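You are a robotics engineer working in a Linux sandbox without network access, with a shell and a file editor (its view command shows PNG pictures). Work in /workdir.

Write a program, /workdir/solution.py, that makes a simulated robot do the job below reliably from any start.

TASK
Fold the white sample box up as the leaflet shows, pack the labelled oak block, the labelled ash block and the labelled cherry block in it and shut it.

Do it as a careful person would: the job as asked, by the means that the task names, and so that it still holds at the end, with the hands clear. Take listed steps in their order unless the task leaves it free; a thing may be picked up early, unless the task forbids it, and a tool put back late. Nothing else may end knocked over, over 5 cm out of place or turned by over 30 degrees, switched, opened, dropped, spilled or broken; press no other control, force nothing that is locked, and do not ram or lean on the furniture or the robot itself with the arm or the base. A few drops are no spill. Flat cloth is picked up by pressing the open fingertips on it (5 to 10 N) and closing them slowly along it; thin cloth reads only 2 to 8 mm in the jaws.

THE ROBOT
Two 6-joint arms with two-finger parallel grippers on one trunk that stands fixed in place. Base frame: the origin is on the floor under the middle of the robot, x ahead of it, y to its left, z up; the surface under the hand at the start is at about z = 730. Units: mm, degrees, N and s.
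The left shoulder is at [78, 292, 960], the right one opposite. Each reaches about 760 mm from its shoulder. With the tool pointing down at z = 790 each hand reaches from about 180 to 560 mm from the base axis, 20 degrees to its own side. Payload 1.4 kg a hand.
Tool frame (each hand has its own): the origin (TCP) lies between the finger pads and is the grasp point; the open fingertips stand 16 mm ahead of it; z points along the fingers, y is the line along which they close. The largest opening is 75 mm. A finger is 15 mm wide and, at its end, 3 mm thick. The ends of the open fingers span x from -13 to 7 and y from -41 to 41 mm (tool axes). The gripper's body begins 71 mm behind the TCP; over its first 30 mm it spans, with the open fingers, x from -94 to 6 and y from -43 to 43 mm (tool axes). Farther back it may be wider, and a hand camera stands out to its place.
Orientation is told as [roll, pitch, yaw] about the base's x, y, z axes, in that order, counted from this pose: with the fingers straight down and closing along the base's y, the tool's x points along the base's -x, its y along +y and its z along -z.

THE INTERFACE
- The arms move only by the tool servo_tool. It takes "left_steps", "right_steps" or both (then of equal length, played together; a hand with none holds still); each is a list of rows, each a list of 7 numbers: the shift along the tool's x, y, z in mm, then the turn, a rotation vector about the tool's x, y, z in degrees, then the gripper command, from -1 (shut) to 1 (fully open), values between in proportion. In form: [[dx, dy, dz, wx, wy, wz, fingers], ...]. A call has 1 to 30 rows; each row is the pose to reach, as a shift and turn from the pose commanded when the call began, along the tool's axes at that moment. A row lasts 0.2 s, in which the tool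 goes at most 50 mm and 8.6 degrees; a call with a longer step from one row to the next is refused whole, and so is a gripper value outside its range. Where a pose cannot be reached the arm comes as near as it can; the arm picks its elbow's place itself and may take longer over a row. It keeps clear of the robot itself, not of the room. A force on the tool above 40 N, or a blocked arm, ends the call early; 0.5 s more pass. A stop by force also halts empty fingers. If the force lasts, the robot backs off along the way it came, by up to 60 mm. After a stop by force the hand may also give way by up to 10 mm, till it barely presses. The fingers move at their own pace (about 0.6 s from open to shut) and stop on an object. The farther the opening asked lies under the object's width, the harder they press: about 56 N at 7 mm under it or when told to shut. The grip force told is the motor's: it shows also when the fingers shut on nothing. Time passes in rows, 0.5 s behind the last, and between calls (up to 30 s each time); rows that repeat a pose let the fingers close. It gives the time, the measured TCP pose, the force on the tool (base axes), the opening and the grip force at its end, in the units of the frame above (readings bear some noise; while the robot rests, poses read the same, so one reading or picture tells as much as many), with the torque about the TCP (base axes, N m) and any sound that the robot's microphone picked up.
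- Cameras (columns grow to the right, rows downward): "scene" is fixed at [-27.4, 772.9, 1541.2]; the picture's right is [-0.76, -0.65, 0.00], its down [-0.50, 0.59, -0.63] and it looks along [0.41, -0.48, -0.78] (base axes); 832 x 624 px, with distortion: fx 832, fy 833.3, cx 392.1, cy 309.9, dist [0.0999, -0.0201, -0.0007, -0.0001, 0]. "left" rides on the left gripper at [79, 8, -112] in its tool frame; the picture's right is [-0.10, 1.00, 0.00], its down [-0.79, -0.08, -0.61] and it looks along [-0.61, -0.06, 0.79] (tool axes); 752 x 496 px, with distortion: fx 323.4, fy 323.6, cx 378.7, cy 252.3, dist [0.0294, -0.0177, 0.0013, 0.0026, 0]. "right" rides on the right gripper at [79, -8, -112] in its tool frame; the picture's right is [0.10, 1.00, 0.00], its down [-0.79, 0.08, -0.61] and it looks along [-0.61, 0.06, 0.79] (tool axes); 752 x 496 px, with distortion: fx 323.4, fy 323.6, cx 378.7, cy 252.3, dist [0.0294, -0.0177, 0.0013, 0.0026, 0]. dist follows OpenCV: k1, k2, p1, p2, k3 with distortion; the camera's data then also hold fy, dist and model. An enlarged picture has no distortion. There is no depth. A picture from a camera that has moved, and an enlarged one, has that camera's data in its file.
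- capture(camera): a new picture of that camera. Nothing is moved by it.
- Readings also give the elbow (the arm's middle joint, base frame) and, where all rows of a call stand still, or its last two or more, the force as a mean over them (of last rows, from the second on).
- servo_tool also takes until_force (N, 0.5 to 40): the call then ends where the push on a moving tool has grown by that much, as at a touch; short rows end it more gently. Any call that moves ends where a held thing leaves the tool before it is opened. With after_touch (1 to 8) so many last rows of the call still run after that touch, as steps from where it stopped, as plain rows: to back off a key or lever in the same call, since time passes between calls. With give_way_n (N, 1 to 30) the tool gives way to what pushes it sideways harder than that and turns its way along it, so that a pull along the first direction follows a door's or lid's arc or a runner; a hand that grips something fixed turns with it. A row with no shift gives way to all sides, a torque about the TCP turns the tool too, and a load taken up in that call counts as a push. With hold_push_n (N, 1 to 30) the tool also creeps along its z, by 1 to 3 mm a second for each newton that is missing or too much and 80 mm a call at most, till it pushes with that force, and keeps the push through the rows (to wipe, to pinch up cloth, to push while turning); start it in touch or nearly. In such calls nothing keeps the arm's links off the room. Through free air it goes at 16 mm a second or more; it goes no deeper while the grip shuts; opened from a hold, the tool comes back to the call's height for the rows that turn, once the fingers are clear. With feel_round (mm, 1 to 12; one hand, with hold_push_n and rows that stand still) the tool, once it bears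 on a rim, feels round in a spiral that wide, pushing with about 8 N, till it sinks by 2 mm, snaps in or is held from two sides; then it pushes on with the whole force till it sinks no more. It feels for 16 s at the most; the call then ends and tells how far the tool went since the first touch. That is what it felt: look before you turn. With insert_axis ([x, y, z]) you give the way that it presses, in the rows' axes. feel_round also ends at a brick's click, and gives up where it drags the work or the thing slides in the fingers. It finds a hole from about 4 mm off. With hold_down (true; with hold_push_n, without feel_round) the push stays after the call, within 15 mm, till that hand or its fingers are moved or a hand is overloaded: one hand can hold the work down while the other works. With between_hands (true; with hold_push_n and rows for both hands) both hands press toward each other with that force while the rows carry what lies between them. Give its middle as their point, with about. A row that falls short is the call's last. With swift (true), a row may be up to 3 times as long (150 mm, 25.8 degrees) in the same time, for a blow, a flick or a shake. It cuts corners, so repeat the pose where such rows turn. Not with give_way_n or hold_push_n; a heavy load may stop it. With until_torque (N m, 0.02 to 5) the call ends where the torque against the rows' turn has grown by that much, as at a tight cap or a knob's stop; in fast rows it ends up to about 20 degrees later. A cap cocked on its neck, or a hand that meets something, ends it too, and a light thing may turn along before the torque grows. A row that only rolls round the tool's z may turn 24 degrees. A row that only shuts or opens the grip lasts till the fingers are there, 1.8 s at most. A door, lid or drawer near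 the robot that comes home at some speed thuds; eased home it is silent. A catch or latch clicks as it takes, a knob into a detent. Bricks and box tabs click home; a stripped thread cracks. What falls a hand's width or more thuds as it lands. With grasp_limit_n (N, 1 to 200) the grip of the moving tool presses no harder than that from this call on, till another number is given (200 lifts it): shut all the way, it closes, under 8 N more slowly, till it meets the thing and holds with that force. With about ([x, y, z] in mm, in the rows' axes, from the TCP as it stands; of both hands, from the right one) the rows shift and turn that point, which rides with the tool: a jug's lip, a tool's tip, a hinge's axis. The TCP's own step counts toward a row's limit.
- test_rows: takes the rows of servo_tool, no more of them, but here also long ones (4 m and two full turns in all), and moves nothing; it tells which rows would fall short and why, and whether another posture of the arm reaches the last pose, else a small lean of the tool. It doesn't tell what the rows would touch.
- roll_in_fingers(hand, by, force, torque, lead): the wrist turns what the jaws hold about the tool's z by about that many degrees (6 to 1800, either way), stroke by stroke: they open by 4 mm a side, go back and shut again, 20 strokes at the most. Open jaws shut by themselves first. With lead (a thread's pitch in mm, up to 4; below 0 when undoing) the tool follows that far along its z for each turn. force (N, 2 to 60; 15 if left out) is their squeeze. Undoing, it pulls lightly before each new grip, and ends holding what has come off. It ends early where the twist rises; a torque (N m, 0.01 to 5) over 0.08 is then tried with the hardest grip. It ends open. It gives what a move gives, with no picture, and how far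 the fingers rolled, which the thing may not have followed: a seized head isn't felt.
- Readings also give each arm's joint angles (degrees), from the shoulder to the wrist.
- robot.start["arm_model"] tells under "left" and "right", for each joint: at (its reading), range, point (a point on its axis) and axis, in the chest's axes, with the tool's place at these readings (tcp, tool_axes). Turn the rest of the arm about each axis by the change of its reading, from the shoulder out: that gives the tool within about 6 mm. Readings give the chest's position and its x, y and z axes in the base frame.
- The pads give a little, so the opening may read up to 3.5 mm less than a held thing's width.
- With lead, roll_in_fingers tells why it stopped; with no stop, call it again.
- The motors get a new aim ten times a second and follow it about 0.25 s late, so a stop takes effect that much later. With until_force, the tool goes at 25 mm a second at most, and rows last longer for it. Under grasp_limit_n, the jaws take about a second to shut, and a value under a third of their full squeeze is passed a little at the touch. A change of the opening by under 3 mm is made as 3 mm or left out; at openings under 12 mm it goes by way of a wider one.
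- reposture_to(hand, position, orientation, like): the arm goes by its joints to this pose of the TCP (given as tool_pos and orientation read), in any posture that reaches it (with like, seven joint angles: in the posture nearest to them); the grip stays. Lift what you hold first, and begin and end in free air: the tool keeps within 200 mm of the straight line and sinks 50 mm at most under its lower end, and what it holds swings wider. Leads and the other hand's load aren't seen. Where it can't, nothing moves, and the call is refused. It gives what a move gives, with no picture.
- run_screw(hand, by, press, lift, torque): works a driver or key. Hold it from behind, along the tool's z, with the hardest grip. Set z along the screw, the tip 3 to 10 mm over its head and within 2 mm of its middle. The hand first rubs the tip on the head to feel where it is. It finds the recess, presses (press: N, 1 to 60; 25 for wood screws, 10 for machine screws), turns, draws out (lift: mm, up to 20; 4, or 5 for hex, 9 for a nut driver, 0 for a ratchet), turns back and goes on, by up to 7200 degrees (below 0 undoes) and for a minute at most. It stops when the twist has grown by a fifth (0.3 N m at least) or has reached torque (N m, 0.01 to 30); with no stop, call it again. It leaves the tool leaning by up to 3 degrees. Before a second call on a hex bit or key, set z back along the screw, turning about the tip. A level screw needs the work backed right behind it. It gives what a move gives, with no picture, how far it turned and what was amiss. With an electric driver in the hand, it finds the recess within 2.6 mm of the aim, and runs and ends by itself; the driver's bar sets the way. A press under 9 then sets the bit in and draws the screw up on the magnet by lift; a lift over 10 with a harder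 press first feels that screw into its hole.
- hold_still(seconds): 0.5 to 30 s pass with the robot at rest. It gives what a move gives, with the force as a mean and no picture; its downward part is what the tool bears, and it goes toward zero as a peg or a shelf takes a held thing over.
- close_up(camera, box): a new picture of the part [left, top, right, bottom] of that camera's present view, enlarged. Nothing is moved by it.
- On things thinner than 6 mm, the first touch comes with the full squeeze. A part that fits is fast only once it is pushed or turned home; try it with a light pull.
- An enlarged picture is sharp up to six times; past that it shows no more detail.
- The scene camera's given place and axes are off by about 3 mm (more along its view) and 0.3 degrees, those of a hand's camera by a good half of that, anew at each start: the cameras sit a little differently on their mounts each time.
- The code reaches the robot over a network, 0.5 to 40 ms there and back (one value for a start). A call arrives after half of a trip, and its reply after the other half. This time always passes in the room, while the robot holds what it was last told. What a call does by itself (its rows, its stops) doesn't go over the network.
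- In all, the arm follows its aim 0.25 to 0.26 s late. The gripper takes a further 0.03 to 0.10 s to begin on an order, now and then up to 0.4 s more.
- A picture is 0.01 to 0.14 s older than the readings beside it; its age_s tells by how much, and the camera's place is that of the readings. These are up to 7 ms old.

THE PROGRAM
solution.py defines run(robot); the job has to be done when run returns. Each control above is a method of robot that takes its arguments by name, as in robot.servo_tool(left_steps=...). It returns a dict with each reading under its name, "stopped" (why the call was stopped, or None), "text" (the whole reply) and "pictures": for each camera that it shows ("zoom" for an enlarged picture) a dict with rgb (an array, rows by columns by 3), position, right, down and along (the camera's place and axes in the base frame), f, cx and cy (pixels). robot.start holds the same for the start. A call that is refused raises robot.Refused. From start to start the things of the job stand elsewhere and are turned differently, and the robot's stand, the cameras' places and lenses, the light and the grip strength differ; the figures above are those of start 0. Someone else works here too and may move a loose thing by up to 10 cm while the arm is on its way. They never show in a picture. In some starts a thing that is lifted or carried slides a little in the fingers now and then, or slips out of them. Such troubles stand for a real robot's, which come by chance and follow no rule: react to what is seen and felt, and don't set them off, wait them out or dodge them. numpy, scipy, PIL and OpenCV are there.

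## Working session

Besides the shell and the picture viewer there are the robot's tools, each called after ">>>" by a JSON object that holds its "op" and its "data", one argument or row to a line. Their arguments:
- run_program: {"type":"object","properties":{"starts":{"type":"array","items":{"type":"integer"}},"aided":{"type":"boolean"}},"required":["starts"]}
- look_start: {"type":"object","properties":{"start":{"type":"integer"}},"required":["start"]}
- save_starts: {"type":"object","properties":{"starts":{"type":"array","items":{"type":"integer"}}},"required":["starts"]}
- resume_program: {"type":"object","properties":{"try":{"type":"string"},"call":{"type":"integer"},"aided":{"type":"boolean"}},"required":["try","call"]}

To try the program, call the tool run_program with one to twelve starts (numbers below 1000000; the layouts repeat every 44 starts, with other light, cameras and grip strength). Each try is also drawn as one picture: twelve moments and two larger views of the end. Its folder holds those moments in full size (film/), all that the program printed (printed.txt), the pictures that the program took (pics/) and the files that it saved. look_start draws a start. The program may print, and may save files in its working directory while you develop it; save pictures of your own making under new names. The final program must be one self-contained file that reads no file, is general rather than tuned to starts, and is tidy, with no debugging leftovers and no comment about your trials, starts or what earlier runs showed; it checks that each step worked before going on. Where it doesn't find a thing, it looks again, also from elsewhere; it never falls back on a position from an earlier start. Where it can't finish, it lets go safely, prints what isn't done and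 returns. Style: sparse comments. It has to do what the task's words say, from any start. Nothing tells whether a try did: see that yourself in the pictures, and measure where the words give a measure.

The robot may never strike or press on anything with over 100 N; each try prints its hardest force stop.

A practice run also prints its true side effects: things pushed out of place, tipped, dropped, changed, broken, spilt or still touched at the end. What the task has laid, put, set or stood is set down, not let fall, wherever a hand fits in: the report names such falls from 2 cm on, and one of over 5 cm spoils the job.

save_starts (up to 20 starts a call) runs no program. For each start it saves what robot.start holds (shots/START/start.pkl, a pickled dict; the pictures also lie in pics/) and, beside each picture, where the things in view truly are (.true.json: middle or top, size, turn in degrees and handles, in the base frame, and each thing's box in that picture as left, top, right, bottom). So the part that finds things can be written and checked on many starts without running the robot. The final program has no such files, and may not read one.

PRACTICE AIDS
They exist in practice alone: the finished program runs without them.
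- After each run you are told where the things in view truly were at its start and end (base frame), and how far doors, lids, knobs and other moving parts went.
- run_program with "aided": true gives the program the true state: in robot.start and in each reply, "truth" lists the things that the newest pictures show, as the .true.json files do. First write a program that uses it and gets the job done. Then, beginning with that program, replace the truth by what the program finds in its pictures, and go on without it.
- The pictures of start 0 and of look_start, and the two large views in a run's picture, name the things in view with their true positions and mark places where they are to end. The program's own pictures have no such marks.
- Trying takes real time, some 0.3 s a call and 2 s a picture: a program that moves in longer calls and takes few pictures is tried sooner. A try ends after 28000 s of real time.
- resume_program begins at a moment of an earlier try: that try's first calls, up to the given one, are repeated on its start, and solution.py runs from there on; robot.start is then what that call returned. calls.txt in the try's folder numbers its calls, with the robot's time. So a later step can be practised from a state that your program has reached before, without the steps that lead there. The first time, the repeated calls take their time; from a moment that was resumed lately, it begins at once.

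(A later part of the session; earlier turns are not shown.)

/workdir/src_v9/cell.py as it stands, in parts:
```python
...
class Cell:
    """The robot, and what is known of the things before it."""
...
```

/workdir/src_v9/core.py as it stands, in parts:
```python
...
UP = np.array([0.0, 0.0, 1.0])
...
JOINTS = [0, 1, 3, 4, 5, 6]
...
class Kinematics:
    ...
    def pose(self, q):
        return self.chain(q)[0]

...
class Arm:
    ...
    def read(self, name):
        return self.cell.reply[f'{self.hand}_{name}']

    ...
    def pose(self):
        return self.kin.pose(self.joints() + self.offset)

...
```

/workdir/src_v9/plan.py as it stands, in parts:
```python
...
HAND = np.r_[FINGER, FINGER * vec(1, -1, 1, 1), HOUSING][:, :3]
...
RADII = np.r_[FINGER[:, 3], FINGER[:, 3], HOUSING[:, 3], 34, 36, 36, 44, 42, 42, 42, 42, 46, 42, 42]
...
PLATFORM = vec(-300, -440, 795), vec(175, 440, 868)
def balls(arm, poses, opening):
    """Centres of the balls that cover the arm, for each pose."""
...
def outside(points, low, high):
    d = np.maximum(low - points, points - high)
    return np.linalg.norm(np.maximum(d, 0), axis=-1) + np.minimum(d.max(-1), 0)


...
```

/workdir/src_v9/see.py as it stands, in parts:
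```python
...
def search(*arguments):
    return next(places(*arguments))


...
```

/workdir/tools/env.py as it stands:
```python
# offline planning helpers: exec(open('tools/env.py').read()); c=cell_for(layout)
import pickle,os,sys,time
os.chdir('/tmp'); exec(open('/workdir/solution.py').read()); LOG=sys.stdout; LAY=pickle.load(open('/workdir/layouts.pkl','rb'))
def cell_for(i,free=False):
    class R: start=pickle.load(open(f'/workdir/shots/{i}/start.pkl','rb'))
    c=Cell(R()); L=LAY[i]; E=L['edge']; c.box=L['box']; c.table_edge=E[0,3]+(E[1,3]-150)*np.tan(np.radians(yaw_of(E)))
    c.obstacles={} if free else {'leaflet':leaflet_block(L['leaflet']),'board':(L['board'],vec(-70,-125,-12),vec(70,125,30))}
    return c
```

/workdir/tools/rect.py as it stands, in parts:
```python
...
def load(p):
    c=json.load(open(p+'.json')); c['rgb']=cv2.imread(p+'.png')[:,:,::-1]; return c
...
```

View /workdir/view/a.png

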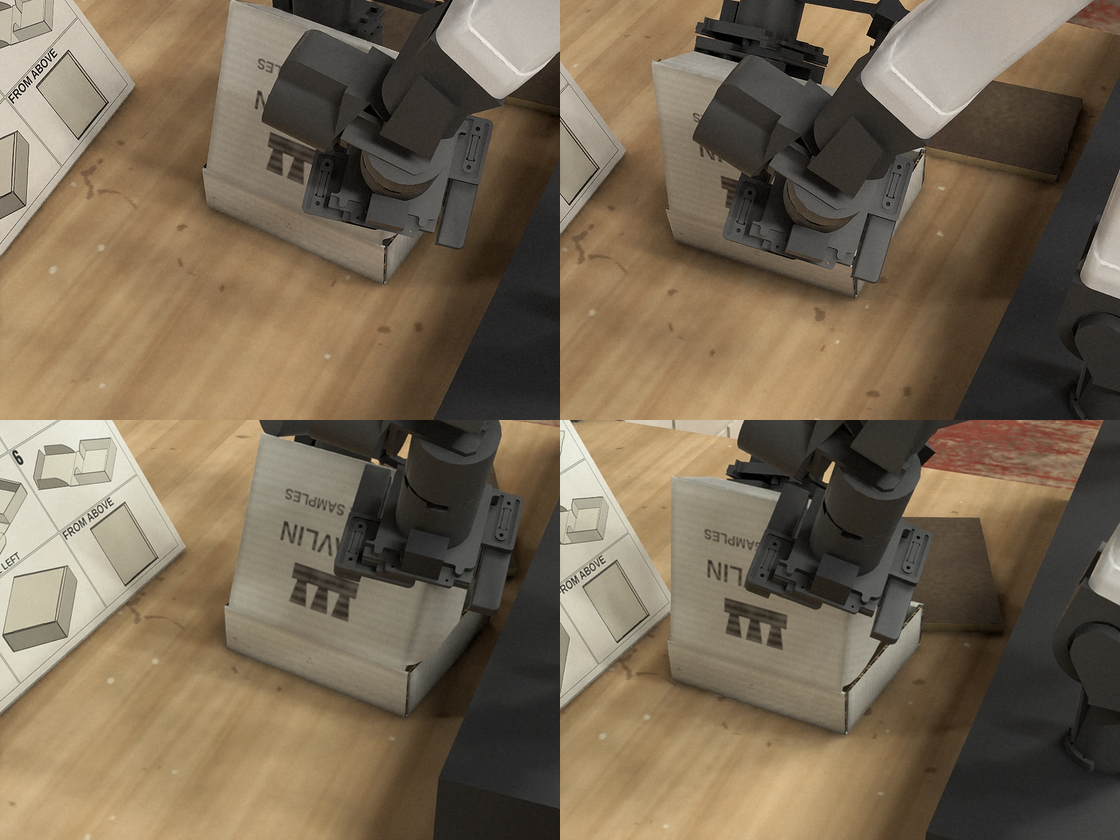

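```bash
cd /workdir; grep -c "would meet" runs/09[1-7]_start*/log.txt 2>/dev/null | grep -v ":0"; grep -h "would meet" runs/09[127]_start*/log.txt | sed 's/.*would meet//' | cut -c1-40 | sed 's/short by.*//' | sort | uniq -c; grep -h TROUBLE runs/09[127]_start*/log.txt | cut -d' ' -f3- | sort | uniq -c | sort -rn; python - <<'EOF'
import pickle,numpy as np
P=pickle.load(open('/workdir/runs/097_start51/log.pkl','rb'))
for r in P:
    if 1318<=r['n']<=1345 and 'right_joint angles' in r: print(r['n'],r['kind'],np.round(r['right_joint angles']).astype(int).tolist(),np.round(r['right_tool_pos']).astype(int).tolist(),np.round(r['right_orientation']).astype(int).tolist(),'q',np.round(r['arms']['right']['q']).astype(int).tolist())
EOF
sed -n '/^def bend(/,/^def [a-z_]*(/p' src/fold.py; sed -n '/^def curl(/,/^def [a-z_]*(/p' src/fold.py
```

```text
runs/091_start29/log.txt:1
runs/091_start31/log.txt:1
runs/091_start72/log.txt:2
runs/092_start70/log.txt:1
runs/097_start51/log.txt:13
runs/097_start52/log.txt:1
runs/097_start74/log.txt:2
      3  the other arm; 
     18  the robot's body; 
     17 the left arm was stopped
      7 the right arm was stopped
      7 ABORT at 0
      5 a block has moved
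      4 the box has moved
      2 ABORT at 26
      1 ABORT at 39
      1 ABORT at 19
      1 ABORT at 16
1318 servo_tool  [124, -27, 0, 132, 75, 136, -31] [108, -129, 1017] [-42, 22, 147] q [125, -27, 132, 75, 136, -31]
1319 hold_still  [124, -27, 0, 132, 75, 136, -31] [108, -129, 1017] [-42, 22, 147] q [125, -27, 132, 75, 136, -31]
1323 servo_tool  [125, -28, 0, 132, 75, 136, -31] [108, -129, 1016] [-42, 22, 147] q [125, -27, 132, 75, 136, -31]
1324 servo_tool  [106, -18, 0, 128, 67, 123, -36] [121, -112, 981] [-29, 16, 138] q [30, 22, 115, 24, 64, -53]
1326 servo_tool  [107, -18, 0, 128, 67, 123, -36] [120, -111, 981] [-29, 16, 138] q [106, -18, 128, 67, 123, -36]
1327 hold_still  [107, -18, 0, 128, 67, 123, -36] [120, -111, 981] [-29, 16, 138] q [106, -18, 128, 67, 123, -36]
1331 servo_tool  [106, -18, 0, 128, 67, 123, -36] [120, -111, 982] [-29, 16, 138] q [106, -18, 128, 67, 123, -36]
1332 servo_tool  [106, -18, 0, 128, 67, 123, -36] [120, -111, 982] [-29, 16, 138] q [106, -18, 128, 67, 123, -36]
1333 reposture_to  [107, -18, 0, 128, 67, 123, -36] [120, -111, 982] [-29, 16, 138] q [106, -18, 128, 67, 123, -36]
1334 servo_tool  [109, -18, 0, 126, 70, 123, -34] [113, -112, 991] [-29, 16, 138] q [64, -40, 135, 59, 106, 74]
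1335 hold_still  [109, -18, 0, 126, 70, 123, -34] [112, -112, 991] [-29, 16, 138] q [109, -18, 126, 70, 123, -34]
1339 servo_tool  [109, -17, 0, 125, 70, 123, -33] [111, -111, 992] [-29, 16, 138] q [109, -18, 126, 70, 123, -34]
1340 reposture_to  [109, -17, 0, 125, 70, 123, -34] [112, -111, 992] [-29, 16, 138] q [109, -18, 126, 70, 123, -34]
1341 servo_tool  [109, -17, 0, 125, 70, 123, -33] [111, -111, 992] [-29, 16, 138] q [30, 22, 115, 24, 64, -53]
1343 servo_tool  [109, -17, 0, 125, 70, 123, -33] [111, -111, 992] [-29, 16, 138] q [109, -17, 125, 70, 123, -33]
1344 hold_still  [109, -17, 0, 125, 70, 123, -33] [111, -111, 992] [-29, 16, 138] q [109, -17, 125, 70, 123, -33]
def bend(cell, name, stroke, goal, least):
    """Works at a crease till it rests at the goal, or till some strokes have gained nothing."""
    cell.failures.clear()
    while cell.angles[name] < goal and cell.failures.total() < (14 if cell.angles[name] < least else 2):
        before = cell.angles[name]
        stroke(cell, name)
        if cell.angles[name] < before + 1.5:
            cell.failures[cell.chosen] += 1
    if cell.angles[name] < least:
        raise Trouble('a flap keeps springing back')


def curling(cell, name):
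def curl(cell, name):
    perform(cell, curling(cell, name), [name])


def side_stroke(cell, name):
```

```bash
cd /workdir; sed -n '/^def box_edges/,$p' src/see.py
```

```text
def box_edges(box, angles, eye, names=NAMES):
    """The edges of these panels at which white card meets something else, as seen from the eye."""
    frames = box @ np.array(list(panel_frames(angles).values()))
    points, along, owner, cut = picked(BLANK_EDGES, np.isin(BLANK_EDGES.owner, [NAMES.index(name) for name in names]))
    R, p = frames[:, :3, :3], frames[:, :3, 3]
    eyes = np.einsum('ki,kij->kj', eye - p, R)
    facing = np.sign(eyes[owner, 2:] - CARD / 2)
    out = np.cross(along, UP)
    probes, points = points + 2.5 * out + UP * CARD / 2, points + UP * (1 + facing) * CARD / 2
    sight = eyes[owner] - points
    distance = np.linalg.norm(sight, axis=1)
    stripe = cut & ((sight * out).sum(1) > 0.22 * distance)
    points, along, probes = (np.einsum('nij,nj->ni', R[owner], x) for x in (points, along * facing, probes))
    rays = (probes + p[owner] - eye) @ R
    with np.errstate(all='ignore'):
        share = (CARD / 2 - eyes[:, 2:]) / rays[..., 2]
        hits = eyes[:, None, :2] + share[..., None] * rays[..., :2]
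        hits = np.nan_to_num(hits + (160.5, 200.5)).clip(0, (319, 559)).astype(int)
    index = np.arange(len(NAMES))[:, None]
    met = (PANEL_MAP[hits[..., 1], hits[..., 0]] == index) & (index != owner) & (share > 0)
    hidden = (met & (share < 1 - 2 / distance)).any(0)
    return picked(Edges(points + p[owner], along, owner, cut), ~hidden & (stripe | ~met.any(0)))


class View:
    """A picture, with the distance from each pixel to the nearest white edge of each direction."""
    BINS = 12

    def __init__(self, cell, name, picture):
        self.cell, self.name, self.arm, self.slip = cell, name, cell.arms.get(name), np.zeros(6)
        self.f, self.centre = vec(picture['f'], picture.get('fy', picture['f'])), vec(picture['cx'], picture['cy'])
        self.rgb, self.mount = np.ascontiguousarray(picture['rgb']), camera_pose(picture)
        self.size = vec(*self.rgb.shape[1::-1])
        if picture.get('dist') is not None:
            K = np.r_[np.c_[np.diag(self.f), self.centre], [UP]]
            maps = cv2.initUndistortRectifyMap(K, np.array(picture['dist']), None, K, self.rgb.shape[1::-1], cv2.CV_32F)
            self.rgb = cv2.remap(self.rgb, *maps, cv2.INTER_CUBIC, borderMode=cv2.BORDER_REPLICATE)
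        if self.arm:
            self.q = self.arm.kin.inverse((self.mount @ inv(self.arm.mount))[None])[0][0]
            self.mount = self.arm.mount
        self.locate()
        logs = np.log(cv2.GaussianBlur(self.rgb.astype(np.float32), (0, 0), 0.8) + 15)
        self.white = logs[..., 2] - 0.72 * logs[..., 0]
        self.covered = self.cover()
        self.distances = self.chamfer()

    def locate(self):
        self.carrier, self.axes, self.pivots = self.arm.kin.chain(self.q + self.arm.offset) if self.arm else (np.eye(4), 0, 0)
        error = self.cell.mount_errors[self.name] + self.slip
        self.pose = self.carrier @ T(rv(error[3:]) @ self.mount[:3, :3], self.mount[:3, 3] + error[:3])
        self.eye = self.pose[:3, 3]

    def reset(self):
        self.slip[:] = 0
        self.locate()

    def project(self, points):
        """Pixels and depths."""
        local = (points - self.eye) @ self.pose[:3, :3]
        return local[..., :2] / np.maximum(local[..., 2:], 1) * self.f + self.centre, local[..., 2]

    def cover(self):
        mask = np.zeros(self.white.shape, np.uint8)
        for arm in self.cell.arms.values():
            centres = balls(arm, arm.pose()[None], arm.read('opening'))[0]
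            for centre, radius, pixel, depth in zip(centres, RADII, *self.project(centres)):
                if depth > radius + 8 and np.abs(pixel).max() < 5000:
                    size = self.f[0] * (radius + 2 + 5 * (arm is not self.arm)) * np.linalg.norm(centre - self.eye) / depth ** 2
                    cv2.circle(mask, tuple(np.round(pixel).astype(int).tolist()), int(size), 1, -1)
        slab = np.stack(np.meshgrid(np.linspace(-150, 170, 17), np.linspace(-435, 435, 30), (810, 857)), -1).reshape(-1, 3)
        pixels, depth = self.project(slab)
        if (depth > 30).any():
            cv2.fillConvexPoly(mask, cv2.convexHull(pixels[depth > 30].astype(np.int32)), 1)
        mask[:3], mask[-3:], mask[:, :3], mask[:, -3:] = 1, 1, 1, 1
        return mask > 0

    def chamfer(self):
        dx, dy = (cv2.Sobel(self.white, cv2.CV_32F, *order) * 125 for order in ((1, 0), (0, 1)))
        edges = cv2.Canny(dx.astype(np.int16), dy.astype(np.int16), 26, 42, L2gradient=True) > 0
        rows, columns = np.nonzero(edges & ~self.covered)
        bins = np.arctan2(dy[rows, columns], dx[rows, columns]) / (2 * np.pi) * self.BINS
        maps = np.empty((self.BINS, *edges.shape), np.uint8)
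        for k in range(self.BINS):
            mine, blank = np.abs(wrap(bins - k, self.BINS)) < 0.85, np.ones(edges.shape, np.uint8)
            blank[rows[mine], columns[mine]] = 0
            maps[k] = np.minimum(4 * cv2.distanceTransform(blank, cv2.DIST_L2, 3), 255)
        return maps

    def spots(self, points, along):
        """For edge points: pixels, the way to the white side, pixels per mm, and how much each counts."""
        pixels, depth = self.project(points)
        step = self.project(points + along)[0] - pixels
        length = np.linalg.norm(step, axis=-1) + 1e-9
        x, y = np.moveaxis((pixels + 0.5).clip(0, self.size - 1).astype(int), -1, 0)
        seen = (depth > 25) & ~self.covered[y, x]
        normals = step[..., ::-1] * (1, -1) / length[..., None]
        return pixels, normals, self.f[0] / np.maximum(depth, 25), seen * np.minimum(length * 1.4, 1)

    def evidence(self, points, along, slack):
        """How well the picture bears each edge point out, give or take `slack` mm, and how much it counts."""
        pixels, inward, scale, weight = self.spots(points, along)
        x, y = np.moveaxis((pixels + 0.5).clip(0, self.size - 1).astype(int), -1, 0)
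        k = np.round(np.arctan2(inward[..., 1], inward[..., 0]) / (2 * np.pi) * self.BINS).astype(int) % self.BINS
        return np.exp(-0.5 * (self.distances[k, y, x] / 4 / np.minimum(0.7 + slack * scale, 24)) ** 2), weight

    def score(self, points, along, slack, chance=0.3):
        found, weight = self.evidence(points, along, slack)
        return ((found - chance) * weight).sum(-1)

    def misfits(self, edges, slack):
        """How far (mm) the picture's edge lies from each edge point, and how moving the point shortens that."""
        pixels, inward, scale, weight = self.spots(edges.points, edges.along)
        reach = np.minimum(1.5 + slack * scale, 40)[:, None]
        steps = np.linspace(-1, 1, int(np.median(np.r_[reach[:, 0], 2])) * 4 + 9) * 1.5 * reach

        def whiteness(shift):
            where = pixels[:, None] + (steps + shift)[..., None] * inward[:, None]
            return map_coordinates(self.white, (where[..., 1], where[..., 0]), order=1, mode='nearest')
        rise = whiteness(0.75) - whiteness(-0.75)
        peak = (rise[:, 1:-1] >= rise[:, :-2]) & (rise[:, 1:-1] > rise[:, 2:]) & (rise[:, 1:-1] > 0.045)
        merit = peak * np.minimum(rise[:, 1:-1], 0.16) * np.exp(-0.5 * (steps[:, 1:-1] / reach * 1.5) ** 2)
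        i, k = np.arange(len(rise)), merit.argmax(1) + 1
        before, top, after = rise[i, k - 1], rise[i, k], rise[i, k + 1]
        vertex = np.clip((after - before) / (2 * (2 * top - before - after) + 1e-9), -1, 1)
        shift = steps[i, k] + (steps[:, 1] - steps[:, 0]) * vertex
        pull = np.c_[inward, -(inward * (pixels - self.centre) / self.f).sum(1)] @ self.pose[:3, :3].T
        return (shift + BLOOM) / scale, pull, weight * peak.any(1), scale


def camera_pose(picture):
    return T(squared(np.array([picture['right'], picture['down'], picture['along']]).T), picture['position'])


def turning(points, pull, axes, pivots):
    """How much a degree about each axis moves each point along its pull."""
    return np.radians(np.cross(points, pull) @ axes.T + pull @ np.cross(pivots, axes).T)


def places(views, edges, frame, span, turn, step):
    """The places for a rigid thing within a span and turn of the frame, the best first; edges tells its edges from an eye."""
    xs, ys = (np.arange(-(s // step), s // step + 1) * step for s in np.broadcast_to(span, 2))
    shifts = np.stack(np.meshgrid(xs, ys, [0.0]), -1).reshape(-1, 1, 3)
    yaws = np.linspace(-turn, turn, 2 * int(np.ceil(turn * 3.5 / step)) + 1)
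    scores = np.zeros((len(yaws), len(shifts)))
    for view in views:
        points, along = edges(view.eye)[:2]
        some = slice(None, None, 1 + len(points) // 90)
        for row, yaw in zip(scores, yaws):
            M = about(frame[:3, 3], UP * yaw)
            row += some.step * view.score(apply(M, points[some]) + shifts, along[some] @ M[:3, :3].T, 0.7 * step, 0.35)
    while True:
        i, k = np.unravel_index(scores.argmax(), scores.shape)
        yield T(p=shifts[k, 0]) @ about(frame[:3, 3], UP * yaws[i]) @ frame, scores[i, k]
        scores[np.ix_(np.abs(yaws - yaws[i]) < 0.7 * step, np.abs(shifts - shifts[k]).max((1, 2)) < 1.5 * step)] = -np.inf


def search(*arguments):
    return next(places(*arguments))


SLIP = {'scene': np.repeat([0.3, 0.02], 3), 'left': np.repeat([0.8, 0.13], 3), 'right': np.repeat([0.8, 0.13], 3)}
MOUNT = {'scene': np.repeat([6.0, 0.4], 3), 'left': np.repeat([2.5, 0.2], 3), 'right': np.repeat([2.5, 0.2], 3)}


def refine(cell, views, slacks, leeway, calibrate=False, shift=30.0, names=NAMES):
    """Fits the box's place and creases to the views, with the arms' and cameras' errors if asked; gives the doubts left."""
    place, angles = vec(*cell.box[:2, 3], yaw_of(cell.box)), vec(*(cell.angles[name] for name in CREASES))
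    unknowns = {'place': (place, place.copy(), shift * vec(1, 1, 0.3)),
                'angles': (angles, angles.copy(), vec(*(leeway.get(name, 0.01) for name in CREASES)))}
    for view in views:
        unknowns[view] = view.slip, 0.0, SLIP[view.name]
        if calibrate:
            unknowns[view.name] = cell.mount_errors[view.name], 0.0, MOUNT[view.name]
            if view.arm:
                unknowns[view.arm] = view.arm.offset, 0.0, np.full(6, 1.5)
    ends = np.cumsum([len(values) for values, _, _ in unknowns.values()])
    column = {key: slice(end - len(unknowns[key][0]), end) for key, end in zip(unknowns, ends)}
    firmness = np.concatenate([spread for _, _, spread in unknowns.values()]) ** -2.0
    for slack in slacks:
        frames = panel_frames(cell.angles)
        hinges = [(cell.box @ frames[name], *PANELS[name][1:3]) for name in CREASES]
        axes = np.array([M[:3, :2] @ axis for M, _, axis in hinges])
        pivots = np.array([apply(M, (*point, CARD / 2)) for M, point, _ in hinges])
        rows, errors, weights, noises = [], [], [], []
        for view in views:
            edges = box_edges(cell.box, cell.angles, view.eye, names)
            error, pull, weight, scale = view.misfits(edges, slack)
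            J, R = np.zeros((len(error), ends[-1])), view.carrier[:3, :3]
            J[:, column['place']] = np.c_[pull[:, :2], turning(edges.points, pull, UP[None], cell.box[None, :3, 3])]
            J[:, column['angles']] = turning(edges.points, pull, axes, pivots) * CARRIES[edges.owner]
            J[:, column[view]] = -np.c_[pull @ R, turning(edges.points, pull, R.T, view.eye[None])]
            if calibrate:
                J[:, column[view.name]] = J[:, column[view]]
                if view.arm:
                    J[:, column[view.arm]] = -turning(edges.points, pull, view.axes, view.pivots)
            rows, errors, weights = rows + [J], errors + [error], weights + [weight]
            noises.append(0.4 / scale + np.where(edges.cut, 0.25, 1.5) + slack / 6)
        J, error, weight, noise = map(np.concatenate, (rows, errors, weights, noises))
        strain = np.concatenate([middle - values for values, middle, _ in unknowns.values()]) * firmness
        change = np.zeros(ends[-1])
        for wide in (4, 2, 1.5, 1, 1):
            weighted = J.T * (0.3 * weight / (noise ** 2 + ((error - J @ change) / wide) ** 2))
            information = weighted @ J + np.diag(firmness)
            change = np.linalg.solve(information, weighted @ error + strain)
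        for key, (values, _, _) in unknowns.items():
            values += change[column[key]]
        cell.box = flat_pose(*place)
        cell.angles.update(zip(CREASES, angles))
        for view in views:
            view.locate()
    return dict(zip(['x', 'y', 'yaw'] + CREASES, np.sqrt(np.diag(np.linalg.inv(information)))))


def support(cell, views, names=NAMES):
    """How many edge points of these panels the views bear out, and which share that is of those in sight."""
    found = total = 0.0
    for view in views:
        edges = box_edges(cell.box, cell.angles, view.eye, names)
        evidence, weight = view.evidence(edges.points, edges.along, np.where(edges.cut, 1.0, 2.5))
        found, total = found + evidence @ weight, total + weight.sum()
    return found, found / (total + 1e-6)


def register(cell, views, view):
    """Adds a view of the flat blank to those from which the arms' and cameras' errors are learnt."""
    view.locate()
    seen, score = search([view], lambda eye: box_edges(cell.box, cell.angles, eye), cell.box, 54, 10, 9)
    if score < 15:
        return
    back, R = cell.box @ inv(seen), view.carrier[:3, :3]
    view.slip[:] = np.r_[(apply(back, view.eye) - view.eye) @ R, turn_of(back[:3, :3]) @ R]
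    view.locate()
    views.append(view)
    refine(cell, views, (9, 7, 5, 3, 2, 1.5), {}, True)
    if support(cell, [view])[1] < 0.6:
        views.pop().slip[:] = 0
        refine(cell, views, (7, 5, 3, 2, 1.5), {}, True)


def bent(name, angle):
    """The wall top is too narrow to be told from the inner wall, so the two share one bend."""
    top = float(np.clip(0.8 * (angle - 8), 0, 87))
    return {'top': top, 'inner': angle - top} if name == 'inner' else {name: angle}


def bend_of(angles, name):
    return angles[name] + (angles['top'] if name == 'inner' else 0)


def scan(cell, views, angles, name, loose):
    """The angles of this crease, and of those beyond it, that the views bear out best."""
    def score(trial):
        return sum(view.score(*box_edges(cell.box, trial, view.eye, names)[:2], 2.0) for view in views)
    names = [other for other in NAMES if not any(other in family(crease) for crease in loose if crease in family(name)[1:])]
    now, options = bend_of(angles, name), [angles]
    if name in loose:
        low, high = (-90, 140) if 'ear' in name else (0, 190) if name == 'inner' else (-25, 140) if name == 'lid' else (0, 140)
        trials = np.arange(low, high, 1.5 if name == 'lid' else 3.0)
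        options = [{**angles, **bent(name, angle)} for angle in trials]
        scores = np.r_[-np.inf, [score(option) for option in options] - 0.03 * np.abs(trials - now), -np.inf]
        peaks = np.flatnonzero((scores[1:-1] >= scores[:-2]) & (scores[1:-1] > scores[2:]) & (scores[1:-1] > scores.max() - 6))
        options = [options[i] for i in sorted(peaks, key=lambda i: -scores[i + 1])[:3]]
        options += [{**angles, name: angle} for angle in (0.0, 20.0, 90.0) if name == 'back']
    for child in family(name)[1:]:
        if child != 'top' and PANELS[child][0] in (name, 'top'):
            options = [scan(cell, views, option, child, loose) for option in options]
    names = NAMES
    return max(options, key=score) if len(options) > 1 else options[0]


def locate(cell, views, names=NAMES):
    """Finds the box by these panels: near its last place or, if the views don't bear that out, farther off."""
    def edges(eye):
        return box_edges(cell.box, cell.angles, eye, names)
    last = cell.box
    near, score = cell.box, _ = search(views, edges, last, 20, 6, 4)
    refine(cell, views, (4, 2.5), {}, names=names)
    if support(cell, views, names)[1] < 0.72:
        far, rival = search(views, edges, search(views, edges, last, 130, 40, 10)[0], 12, 4, 4)
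        cell.box = far if rival > score else near
        refine(cell, views, (4, 2.5), {}, names=names)


Fit = namedtuple('Fit', 'merit share box angles doubts')


def fit_creases(cell, views, worked):
    """Finds the creases of a box whose place is about known; those that were worked on may stand anyhow."""
    loose = set(worked)
    for _ in range(2):
        for name in ('side+', 'side-', 'front', 'back'):
            cell.angles = dict(scan(cell, views, cell.angles, name, loose))
        leeway = {name: 10.0 if name in loose | {'top'} else 3.0 for name in CREASES if name not in cell.locked}
        doubts = refine(cell, views, (3, 2, 1.5), leeway)
        amiss = {name for name in set(leeway) - {'top'} for found, share in [support(cell, views, [name])]
                 if share < 0.5 and found > 8 * share + 1e-3}
        if amiss <= loose:
            break
        loose |= amiss
    found, share = support(cell, views)
    return Fit(found * (1 - 0.45 / max(share, 0.01)), share * (found > 60), cell.box, cell.angles, doubts)


def track(cell, views, worked):
    """Finds the box and its creases again; tries other places for it while the views don't bear the fit out."""
    box, angles = cell.box, dict(cell.angles)
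    still = [name for name in NAMES if not any(name in family(crease) for crease in worked)]
    locate(cell, views, still)
    best = fit_creases(cell, views, worked)
    for names, span, turn, step in ((NAMES, 30, 9, 5), (NAMES, 130, 40, 10), (still, 130, 40, 10)):
        guess = {**angles, **{name: best.angles[name] for name in worked}}
        options = places(views, lambda eye: box_edges(box, guess, eye, names), box, span, turn, step)
        for _ in range(3):
            if best.share > 0.72:
                break
            for view in views:
                view.reset()
            cell.box, cell.angles = next(options)[0], dict(guess)
            cell.box = search(views, lambda eye: box_edges(cell.box, guess, eye, names), cell.box, step, 0.3 * step, 2.5)[0]
            refine(cell, views, (3, 2), {}, names=names)
            best = max(best, fit_creases(cell, views, worked), key=lambda fit: fit.merit)
    cell.box, cell.angles = best.box, dict(best.angles)
    return best
```

```bash
cd /workdir; cat > /tmp/b.py <<'EOF'
import sys,glob,pickle,re,numpy as np
exec(open('/workdir/tools/env.py').read())
for d in sorted(sum((glob.glob(f'/workdir/runs/{r}_start*') for r in ('089','091','092','097')),[])):
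    try: L=open(d+'/log.txt').read().split('\n')
    except Exception: continue
    ev=[(i,l) for i,l in enumerate(L) if "robot's body" in l]
    if not ev: continue
    P={r['n']:r for r in pickle.load(open(d+'/log.pkl','rb'))}
    class R: start=pickle.load(open(d+'/ck.pkl','rb'))['start']
    c=Cell(R())
    for i,l in ev:
        n=int(l.split()[0]); r=P[n]; k=n-1
        while 'right_joint angles' not in P[k]: k-=1
        ctx=[x for x in L[:i] if ' DO ' in x or 'carry' in x or 'pack' in x or 'check' in x][-1]
        for h,a in c.arms.items():
            if np.abs(r['arms'][h]['q']-P[k]['arms'][h]['q']).max()<.01: continue
            q=np.array(r[h+'_joint angles'])[JOINTS]; C=balls(a,a.kin.pose(q)[None],75.)
            hand=C[0,:len(HAND)]; sh=a.kin.points[0]*(1,1,0); own=np.r_[C[0,-2:],sh+np.outer((890,960),UP)]
            near=np.linalg.norm(hand[:,None]-own[None],axis=-1)-RADII[:len(HAND),None]-(42,42,58,70)
            print(d[-11:],n,h[0],q.round().astype(int).tolist(),np.round(r[h+'_tool_pos']).astype(int).tolist(),'plat %.0f'%(outside(C,*PLATFORM)-RADII).min(),'own',near.min(0).round().astype(int).tolist(),'short',re.search(r'short by (.*)',l)[1][:18],'|',ctx[5:28])
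EOF
python /tmp/b.py; python - <<'EOF'
import pickle
s=pickle.load(open('/workdir/shots/0/start.pkl','rb')); print(s['arm_model']['right']['range'])
EOF
```

```text
089_start11 376 r [98, 28, 101, 41, 142, -90] [162, 115, 947] plat 25 own [220, 233, 283, 269] short 20.0 mm and 4.0 de | O Ear front ear- left [
089_start19 153 r [90, 16, 98, 53, 123, 72] [116, 82, 936] plat 51 own [210, 226, 265, 241] short 9.0 mm and 1.0 deg | O Pinch side- left [60.
[[-148.0, 173.0], [-88.0, 118.0], [0.0, 0.0], [2.0, 175.0], [-88.0, 88.0], [2.0, 178.0], [-118.0, 118.0]]Traceback (most recent call last):
  File "/tmp/b.py", line 14, in <module>
    ctx=[x for x in L[:i] if ' DO ' in x or 'carry' in x or 'pack' in x or 'check' in x][-1]
        ~~~~~~~~~~~~~~~~~~~~~~~~~~~~~~~~~~~~~~~~~~~~~~~~~~~~~~~~~~~~~~~~~~~~~~~~~~~~~~~~^^^^
IndexError: list index out of range
```

View /workdir/start0/pics/000_scene.png

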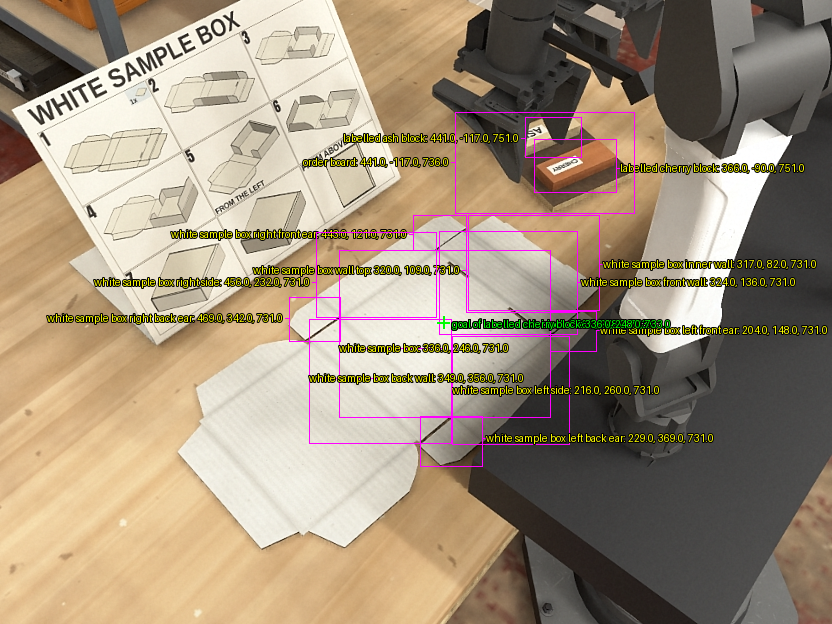

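```bash
cd /workdir; sed -i "s/ctx=\[x for x in L\[:i\] if ' DO ' in x or 'carry' in x or 'pack' in x or 'check' in x\]\[-1\]/ctx=(['     calib']+[x for x in L[:i] if ' DO ' in x or 'carry' in x or 'pack' in x or 'check' in x])[-1]/" /tmp/b.py; python /tmp/b.py
```

```text
089_start11 376 r [98, 28, 101, 41, 142, -90] [162, 115, 947] plat 25 own [220, 233, 283, 269] short 20.0 mm and 4.0 de | O Ear front ear- left [
089_start19 153 r [90, 16, 98, 53, 123, 72] [116, 82, 936] plat 51 own [210, 226, 265, 241] short 9.0 mm and 1.0 deg | O Pinch side- left [60.
/089_start3 39 r [95, 9, 108, 48, 112, -5] [98, 25, 931] plat 33 own [146, 121, 172, 130] short 17.0 mm and 5.0 de | calib
091_start29 314 r [98, 31, 89, 69, 135, -55] [153, 64, 953] plat 42 own [165, 194, 260, 237] short 11.0 mm and 3.0 de | O Ear back ear- left [1
091_start31 534 r [95, 13, 114, 49, 127, -68] [165, 16, 936] plat 42 own [185, 186, 208, 186] short 3.0 mm and 2.0 deg | O Wall side- right [0.0
092_start70 415 r [95, 10, 119, 30, 133, -79] [172, 58, 955] plat 42 own [203, 203, 241, 220] short 6.0 mm and 1.0 deg | O Ear front ear- left [
097_start51 1324 r [106, -18, 128, 67, 123, -36] [121, -112, 981] plat 81 own [99, 80, 110, 65] short 9.0 mm and 4.0 deg |   carry right side+ (35
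097_start51 1334 r [109, -18, 126, 70, 123, -34] [113, -112, 991] plat 92 own [92, 77, 115, 67] short 7.0 mm and 0.0 deg | check p378 t2320 sup 34
097_start51 1341 r [109, -17, 125, 70, 123, -33] [111, -111, 992] plat 92 own [92, 78, 117, 68] short 20.0 mm and 6.0 de |   carry right side+ (35
097_start51 1351 r [109, -17, 125, 71, 123, -33] [111, -112, 992] plat 92 own [91, 77, 116, 68] short 19.0 mm and 1.0 de | check p385 t2392 sup 34
097_start51 1358 r [109, -17, 125, 71, 123, -33] [110, -111, 994] plat 93 own [91, 77, 117, 69] short 19.0 mm and 6.0 de |   carry right side+ (35
097_start51 1368 r [109, -17, 125, 71, 123, -33] [110, -111, 994] plat 94 own [91, 77, 118, 69] short 22.0 mm and 1.0 de | check p392 t2463 sup 34
097_start51 1375 r [109, -17, 125, 71, 123, -33] [110, -110, 994] plat 94 own [91, 77, 118, 70] short 19.0 mm and 6.0 de |   carry right side+ (35
097_start51 1384 r [110, -17, 125, 71, 123, -33] [109, -110, 994] plat 94 own [91, 77, 118, 69] short 20.0 mm and 1.0 de | check p399 t2532 sup 34
097_start51 1390 r [110, -17, 125, 71, 123, -33] [109, -110, 995] plat 94 own [91, 77, 118, 70] short 20.0 mm and 6.0 de |   carry right side+ (35
097_start51 1393 r [110, -17, 125, 71, 123, -33] [109, -110, 995] plat 94 own [91, 77, 118, 70] short 7.0 mm and 8.0 deg |   carry right side+ (35
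097_start51 1400 r [110, -17, 125, 71, 123, -33] [109, -110, 995] plat 94 own [91, 77, 118, 70] short 20.0 mm and 1.0 de | check p406 t2600 sup 34
097_start51 1406 r [110, -17, 125, 71, 123, -33] [109, -110, 994] plat 94 own [91, 77, 118, 70] short 10.0 mm and 8.0 de | check p409 t2631 sup 74
097_start51 1434 r [98, 32, 87, 72, 131, -28] [136, 42, 944] plat 42 own [116, 140, 249, 220] short 23.0 mm and 8.0 de |   carry right side+ (35
097_start74 24 l [101, -8, 132, 73, 112, -39] [121, 160, 935] plat 49 own [98, 74, 55, 29] short 6.0 mm and 3.0 deg | calib
097_start74 399 r [98, 24, 94, 67, 126, -48] [139, 41, 953] plat 59 own [152, 172, 241, 217] short 31.0 mm and 7.0 de | O Ear back ear- left [1
```

```bash
cd /workdir; cat > /tmp/b.py <<'EOF'
import sys,glob,pickle,re,numpy as np
exec(open('/workdir/tools/env.py').read())
EV=[];OK=[]
for d in sorted(sum((glob.glob(f'/workdir/runs/{r}_start*') for r in ('089','091','092','097')),[])):
    try: L=open(d+'/log.txt').read().split('\n')
    except Exception: continue
    ev=[int(l.split()[0]) for i,l in enumerate(L) if "robot's body" in l]
    P={r['n']:r for r in pickle.load(open(d+'/log.pkl','rb'))}
    class R: start=pickle.load(open(d+'/ck.pkl','rb'))['start']
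    c=Cell(R())
    for h,a in c.arms.items():
        rs=[r for r in P.values() if h+'_joint angles' in r and not any(0<=r['n']-n<12 for n in ev)]
        q=np.array([r[h+'_joint angles'] for r in rs])[:,JOINTS]; C=balls(a,a.kin.pose(q),np.array([r[h+'_opening'] for r in rs]))
        OK.append(C[C[:,:,0].min(1)<140])
    for n in ev:
        r=P[n]; k=n-1
        while 'right_joint angles' not in P[k]: k-=1
        for h,a in c.arms.items():
            if np.abs(r['arms'][h]['q']-P[k]['arms'][h]['q']).max()<.01: continue
            q=np.array(r[h+'_joint angles'])[JOINTS]; C=balls(a,a.kin.pose(q)[None],r[h+'_opening'])[0]; EV.append(C)
            dd=np.linalg.norm(C[:,:2],axis=1)-RADII; i=dd.argmin(); j=(C[:,0]-RADII).argmin()
            if not(1340<n<1410): print(d[-11:],n,h[0],'axis %.0f'%dd[i],i,C[i].round(),'minx %.0f'%(C[j,0]-RADII[j]),j,C[j].round())
OK=np.concatenate(OK); EV=np.array(EV); print(OK.shape,len(HAND)); pickle.dump((OK,EV,RADII),open('/tmp/okev.pkl','wb'))
dd=np.linalg.norm(OK[:,:,:2],axis=2)-RADII
for k in np.argsort(dd.min(1))[:400:25]: i=dd[k].argmin(); print('ok %.0f'%dd[k,i],i,OK[k,i].round())
EOF
python /tmp/b.py
```

```text
089_start11 376 r axis -14 39 [  16.   23. 1109.] minx -36 36 [  -0.  142. 1051.]
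089_start19 153 r axis 19 39 [  61.   -8. 1178.] minx -40 34 [-21.  43. 987.]
/089_start3 39 r axis -10 38 [  33.    7. 1162.] minx -11 38 [  33.    7. 1162.]
091_start29 314 r axis -24 40 [  18.   -1. 1142.] minx -40 38 [   4.   95. 1113.]
091_start31 534 r axis -10 38 [  33.    9. 1119.] minx -11 38 [  33.    9. 1119.]
092_start70 415 r axis -10 38 [  33.   -9. 1114.] minx -11 38 [  33.   -9. 1114.]
097_start51 1324 r axis 13 35 [ -16.  -45. 1113.] minx -50 35 [ -16.  -45. 1113.]
097_start51 1334 r axis 20 35 [ -27.  -46. 1121.] minx -61 35 [ -27.  -46. 1121.]
097_start51 1434 r axis -25 40 [  17.    1. 1146.] minx -41 38 [   3.   97. 1120.]
097_start74 24 l axis 0 36 [   7.   35. 1068.] minx -29 36 [   7.   35. 1068.]
097_start74 399 r axis -15 39 [  16.   21. 1151.] minx -35 36 [   1.  131. 1084.]
(49253, 46, 3) 35
ok -10 39 [  31.   -9. 1111.]
ok 28 39 [  69.  -14. 1112.]
ok 36 34 [ 40.  37. 998.]
ok 45 34 [  64.   -8. 1043.]
ok 57 19 [  10.  -71. 1060.]
ok 61 34 [  79.   -8. 1042.]
ok 63 34 [   4.  -82. 1136.]
ok 65 34 [  84.   12. 1039.]
ok 68 34 [  87.   -7. 1041.]
ok 71 34 [  90.    3. 1045.]
ok 72 30 [  95.  -44. 1037.]
ok 72 30 [  96.  -43. 1036.]
ok 73 36 [ 109.   -0. 1087.]
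ok 73 36 [ 109.   -0. 1086.]
ok 74 36 [ 110.   -1. 1087.]
ok 75 34 [  82.  -45. 1024.]
```

```bash
cd /workdir; python - <<'EOF'
import pickle,numpy as np
OK,EV,R=pickle.load(open('/tmp/okev.pkl','rb'))
OK=OK[(np.linalg.norm(OK[:,:,:2],axis=2)-R).min(1)<130]
EV=EV[[0,1,2,3,4,5,6,7,-3,-2,-1]]
res=[]
for x0 in range(-100,30,10):
  for z0 in range(950,1250,25):
    for z1 in range(z0,1400,25):
        f=lambda C:(np.linalg.norm(C-np.stack([0*C[...,0]+x0,0*C[...,0],C[...,2].clip(z0,z1)],-1),axis=-1)-R).min(1)
        e=f(EV); res.append((e.std(),x0,z0,z1,e.round()))
res.sort(key=lambda r:r[0])
for s,x0,z0,z1,e in res[:6]:
    f=lambda C:(np.linalg.norm(C-np.stack([0*C[...,0]+x0,0*C[...,0],C[...,2].clip(z0,z1)],-1),axis=-1)-R).min(1)
    print(round(s,1),x0,z0,z1,e,np.unique(np.sort(f(OK)).round())[:14])
EOF
```

```text
5.8 -30 950 1100 [10. 25. 29. 22. 22. 21. 15. 17. 23. 15. 30.] [21. 34. 35. 39. 40. 50. 51. 52. 53. 54. 57. 59. 60. 64.]
5.8 -30 975 1100 [10. 25. 29. 22. 22. 21. 15. 17. 23. 15. 30.] [21. 34. 35. 39. 40. 50. 51. 52. 53. 54. 57. 59. 60. 64.]
6.0 -30 1000 1100 [10. 27. 29. 22. 22. 21. 15. 17. 23. 15. 30.] [21. 34. 35. 42. 43. 50. 51. 52. 53. 54. 57. 59. 60. 64.]
6.1 -30 950 1125 [ 9. 25. 28.  9. 20. 20. 13. 12.  9. 15. 15.] [20. 34. 35. 39. 40. 46. 50. 51. 52. 53. 54. 58. 59. 60.]
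6.1 -30 975 1125 [ 9. 25. 28.  9. 20. 20. 13. 12.  9. 15. 15.] [20. 34. 35. 39. 40. 46. 50. 51. 52. 53. 54. 58. 59. 60.]
6.1 -40 950 1175 [18. 28. 29. 16. 30. 29. 17. 14. 15. 23. 18.] [30. 41. 42. 45. 46. 47. 55. 57. 58. 59. 60. 61. 63. 67.]
```

```bash
cd /workdir; python - <<'EOF'
import glob,re
for d in sorted(glob.glob('runs/09[127]_start*')+glob.glob('runs/089_start*')):
    try: L=open(d+'/log.txt').read().split('\n')
    except: continue
    seq={}
    cur=None
    for l in L:
        if '== packing' in l: break
        m=re.search(r'DO (\w+) (wing.)',l)
        if m: cur=(m[1],m[2])
        m=re.search(r'check.* (wing.)~(-?[\d.]+)',l)
        if m and cur and cur[1]==m[1]: seq.setdefault(m[1],[]).append('%s%d'%(cur[0][0],float(m[2])))
    print(d[5:].replace('_start','/'),' | '.join(' '.join(v) for v in seq.values()))
EOF
sed -n '/^class Nip/,/^class [A-Z]/p' src/fold.py; sed -n '/^def curling/,/^def curl(/p' src/fold.py
```

```text
089/10 P22 N33 N61 | P27 N59
089/11 
089/14 P10 P21 N55 | P16 N29 N58
089/16 P17 N60 | P14 N14 N61
089/19 P5 P12 N60 | P6 P27 N61
089/23 P14 N58 | P15 N23 N27 N59
089/26 P4 P15 N61 | P28 N61
089/3 P18 N60 | P27 N55
089/34 P8 P17 N61 | P12 N13 N14 N62
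089/41 P15 N49 | P27 N55
089/5 P26 N31 N58 | P28 N58
089/8 P17 N27 N40 N60 | P27 N56
091/13 P10 N59 | P30 N60
091/15 P16 N20 N50 | P27 N58
091/18 P7 P31 N60 | P5 P23 N59
091/21 P7 P17 N61 | P17 N61
091/22 P21 N35 N59 | P22 N55
091/24 P0 P0 P18 N26 N56 | P10 P35 N58
091/25 P12 N41 N57 | P27 N57
091/27 P0 P9 P17 N27 N59 | P20 N62
091/29 P2 P5 P12 N13 N13 N60 | P1 P4 P27 N61
091/31 P15 N60 | P27 N21 N35 N58
091/32 P14 N60 | P21 N34 N61
091/72 P10 P19 N18 N59 | P19 N61
092/36 P14 N14 N58 | P14 N60
092/37 P13 N21 N61 | P23 N57
092/38 P14 N60 | P27 N57
092/39 P0 P0 P0 P0 P15 N16 N17 N16 N60 | P15 N14 N26 N59
092/42 P15 N24 N29 N57 | P29 N61
092/43 P13 N57 | P22 N61
092/49 P27 N57 | P0 P12 N61
092/58 P2 P16 N60 | P17 N61
092/60 P25 N35 N57 | P3 P16 N30 N61
092/61 P13 N61 | P2 P16 N61
092/70 P0 P0 P0 P17 N62 | P13 N60
092/85 P3 P16 N27 N50 | P12 P33 N59
097/2204 P15 N59 | P1 P0 P2 P13 N13 N14 N14 N14 P31 N61
097/51 P1 P13 N14 N14 N44 | P23 N22 N57
097/52 P15 N61 | P28 N48
097/53 P14 N60 | P28 N29 N58
097/54 P11 P30 N31 N60 | P28 N28 N60
097/55 P14 N20 N27 N27 N61 | P27 N26 N60
097/56 P14 N61 | P15 N62
097/63 P20 N60 | P17 N62
097/64 P11 P17 N62 | P21 N61
097/67 P2 P18 N47 N56 | P6 P30 N61
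097/74 P0 P5 P19 N22 N57 | P22 N58
097/77 P14 N60 | P27 N26 N60
class Nip(Pinch):
    """Shuts the jaws on a flap that is ajar: its edge stays on the outer pad while the hand rises with it."""
    PRESS, OVER, SLANT = 12.0, 110.0, 4.0

    def holding(self, angle, width, press=1.0):
        L, tilt = self.length, min(self.SLANT, 90 - angle)
        edge = vec(L * cos(angle) + 1.5 * sin(angle), 1.5 + L * sin(angle) - 1.5 * cos(angle))
        aim = self.aim(*(edge - L * sin(self.ajar) * vec(sin(tilt), cos(tilt))), tilt - self.level, width or CARD)
        return pressing(aim._replace(at=aim.at * (1, 0, 1), opening=width), press)

    def outline(self):
        return super().outline()[:2] + [self.holding(self.OVER, 0)]

    def run(self):
        reach, angles = self.length * cos(self.ajar), np.arange(self.ajar, 90 - self.SLANT)
        widths = (self.length * sin(self.ajar) * cos(angles + self.SLANT) + CARD) / sin(angles + self.SLANT)
        self.land()
        self.go(self.flat(self.WIDTH, self.PRESS, self.WIDTH - 1), hold=2, grasp_limit_n=200)
        aims = [self.holding(self.ajar, width, 9) for width in np.linspace(61, reach, int((61 - reach) / 4) + 2)]
        for width in np.linspace(reach, 13, max(2, int((reach - 13) / 3.2) + 1))[1:]:
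            angle = np.interp(-width, -widths, angles)
            aims += [self.holding(angle, width, np.interp(angle, (15, 40), (6, 2.5)))] * 2
        self.go(*aims, hold=1)
        self.go(*[self.holding(a, 0) for a in np.linspace(min(angle + 12, 90), 90, 6)], grasp_limit_n=50)
        self.go(*[self.holding(a, 0) for a in np.linspace(90, self.OVER, 4)], hold=17)
        told(self, 'over', True)  #D
        loose = self.holding(85, 0, 0)._replace(opening=50.0)
        self.go(self.holding(85, 0, 0))
        self.go(loose, loose, lifted(loose, 45), grasp_limit_n=200)


class Hook(Flap):
def curling(cell, name):
    """A flap has to be well ajar before it can be nipped."""
    height = FLAPS[name][2] * sin(cell.angles[name])
    pinches = Pinch.ways(cell, name, tilts=(32, 19)) if height < 16 else []
    nips = Nip.ways(cell, name) if height > 6 else []
    for work in pinches:
        work.cost += (32 - work.tilt) / 2.6 + 3 * max(0, height - 7.5)
    for work in nips:
        work.cost += 5 * max(0, 9.5 - height)
    return Job(cell, pinches + nips, family(name))


def curl(cell, name):
```

```bash
cd /workdir; cat tools/checkset.py; cat tools/ed.py; cat tools/mk.sh
```

```text
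# offline: rebuilds the views of checks: exec(...); for p,cell,views,truth in check_views('089_start8',[pics])
import glob,json,types
exec(open('/workdir/tools/env.py').read())
from PIL import Image
def check_views(run,ps):
    d='/workdir/runs/'+run; L=pickle.load(open(d+'/log.pkl','rb')); st=pickle.load(open(d+'/ck.pkl','rb'))['start']
    fs=sorted((f for f in glob.glob(d+'/pics/*.png') if not f.split('/')[-1].startswith('000')),key=lambda f:int(f.split('/')[-1].split('_')[0]))
    c=Cell(types.SimpleNamespace(start=st)); last=None; ang={}; box=None
    def pic(n):
        f=fs[n-1]; P=json.load(open(f[:-3]+'json')); P['rgb']=np.array(Image.open(f).convert('RGB')); return P
    for r in L:
        if 'left_opening' in r and not r['kind'].startswith(('capture','close')): last=r
        if r['kind'].startswith(('capture','close')):
            for t in r.get('truth') or []:
                n=t['name'].replace('white sample box ','')
                if n in TN: ang[TN[n]]=t['now']
                if n=='white sample box': box=t
            if r['pic'] in ps:
                c.reply=last; c.mount_errors={k:v.copy() for k,v in r['mount'].items()}; c.box=r['box'].copy(); c.angles=dict(r['angles'])
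                for h,a in c.arms.items(): a.offset=r['arms'][h]['offset'].copy()
                n=r['pic']; yield n,c,[View(c,'left',pic(n-2)),View(c,'right',pic(n-1)),View(c,'scene',pic(n))],(box,dict(ang))
def sub(path, old, new, count=1):
    s=open('/workdir/src/'+path).read()
    assert s.count(old)>=1, (path, old)
    assert count!=1 or s.count(old)==1, (path, old, s.count(old))
    open('/workdir/src/'+path,'w').write(s.replace(old,new))
def between(path, a, b, new):
    s=open('/workdir/src/'+path).read()
    assert s.count(a)==1, (path, a, s.count(a))
    i=s.index(a); j=s.index(b,i) if b else len(s)
    open('/workdir/src/'+path,'w').write(s[:i]+new+s[j:])
#!/bin/bash
# mk.sh ['python lines appended']  : dev build;   mk.sh final : final build (lines ending #D dropped, #F kept)
cd /workdir; F="src/core.py src/model.py src/plan.py src/see.py src/find.py src/cell.py src/place.py src/fold.py src/pack.py src/lid.py src/main.py"
if [ "$1" = final ]; then cat $F | grep -v '#D$' | sed 's/  #F$//' > solution.py
else (cat $F | grep -v '#F$'; cat src/dbg.py; echo "$1") > solution.py; fi
python3 -m py_compile solution.py
```

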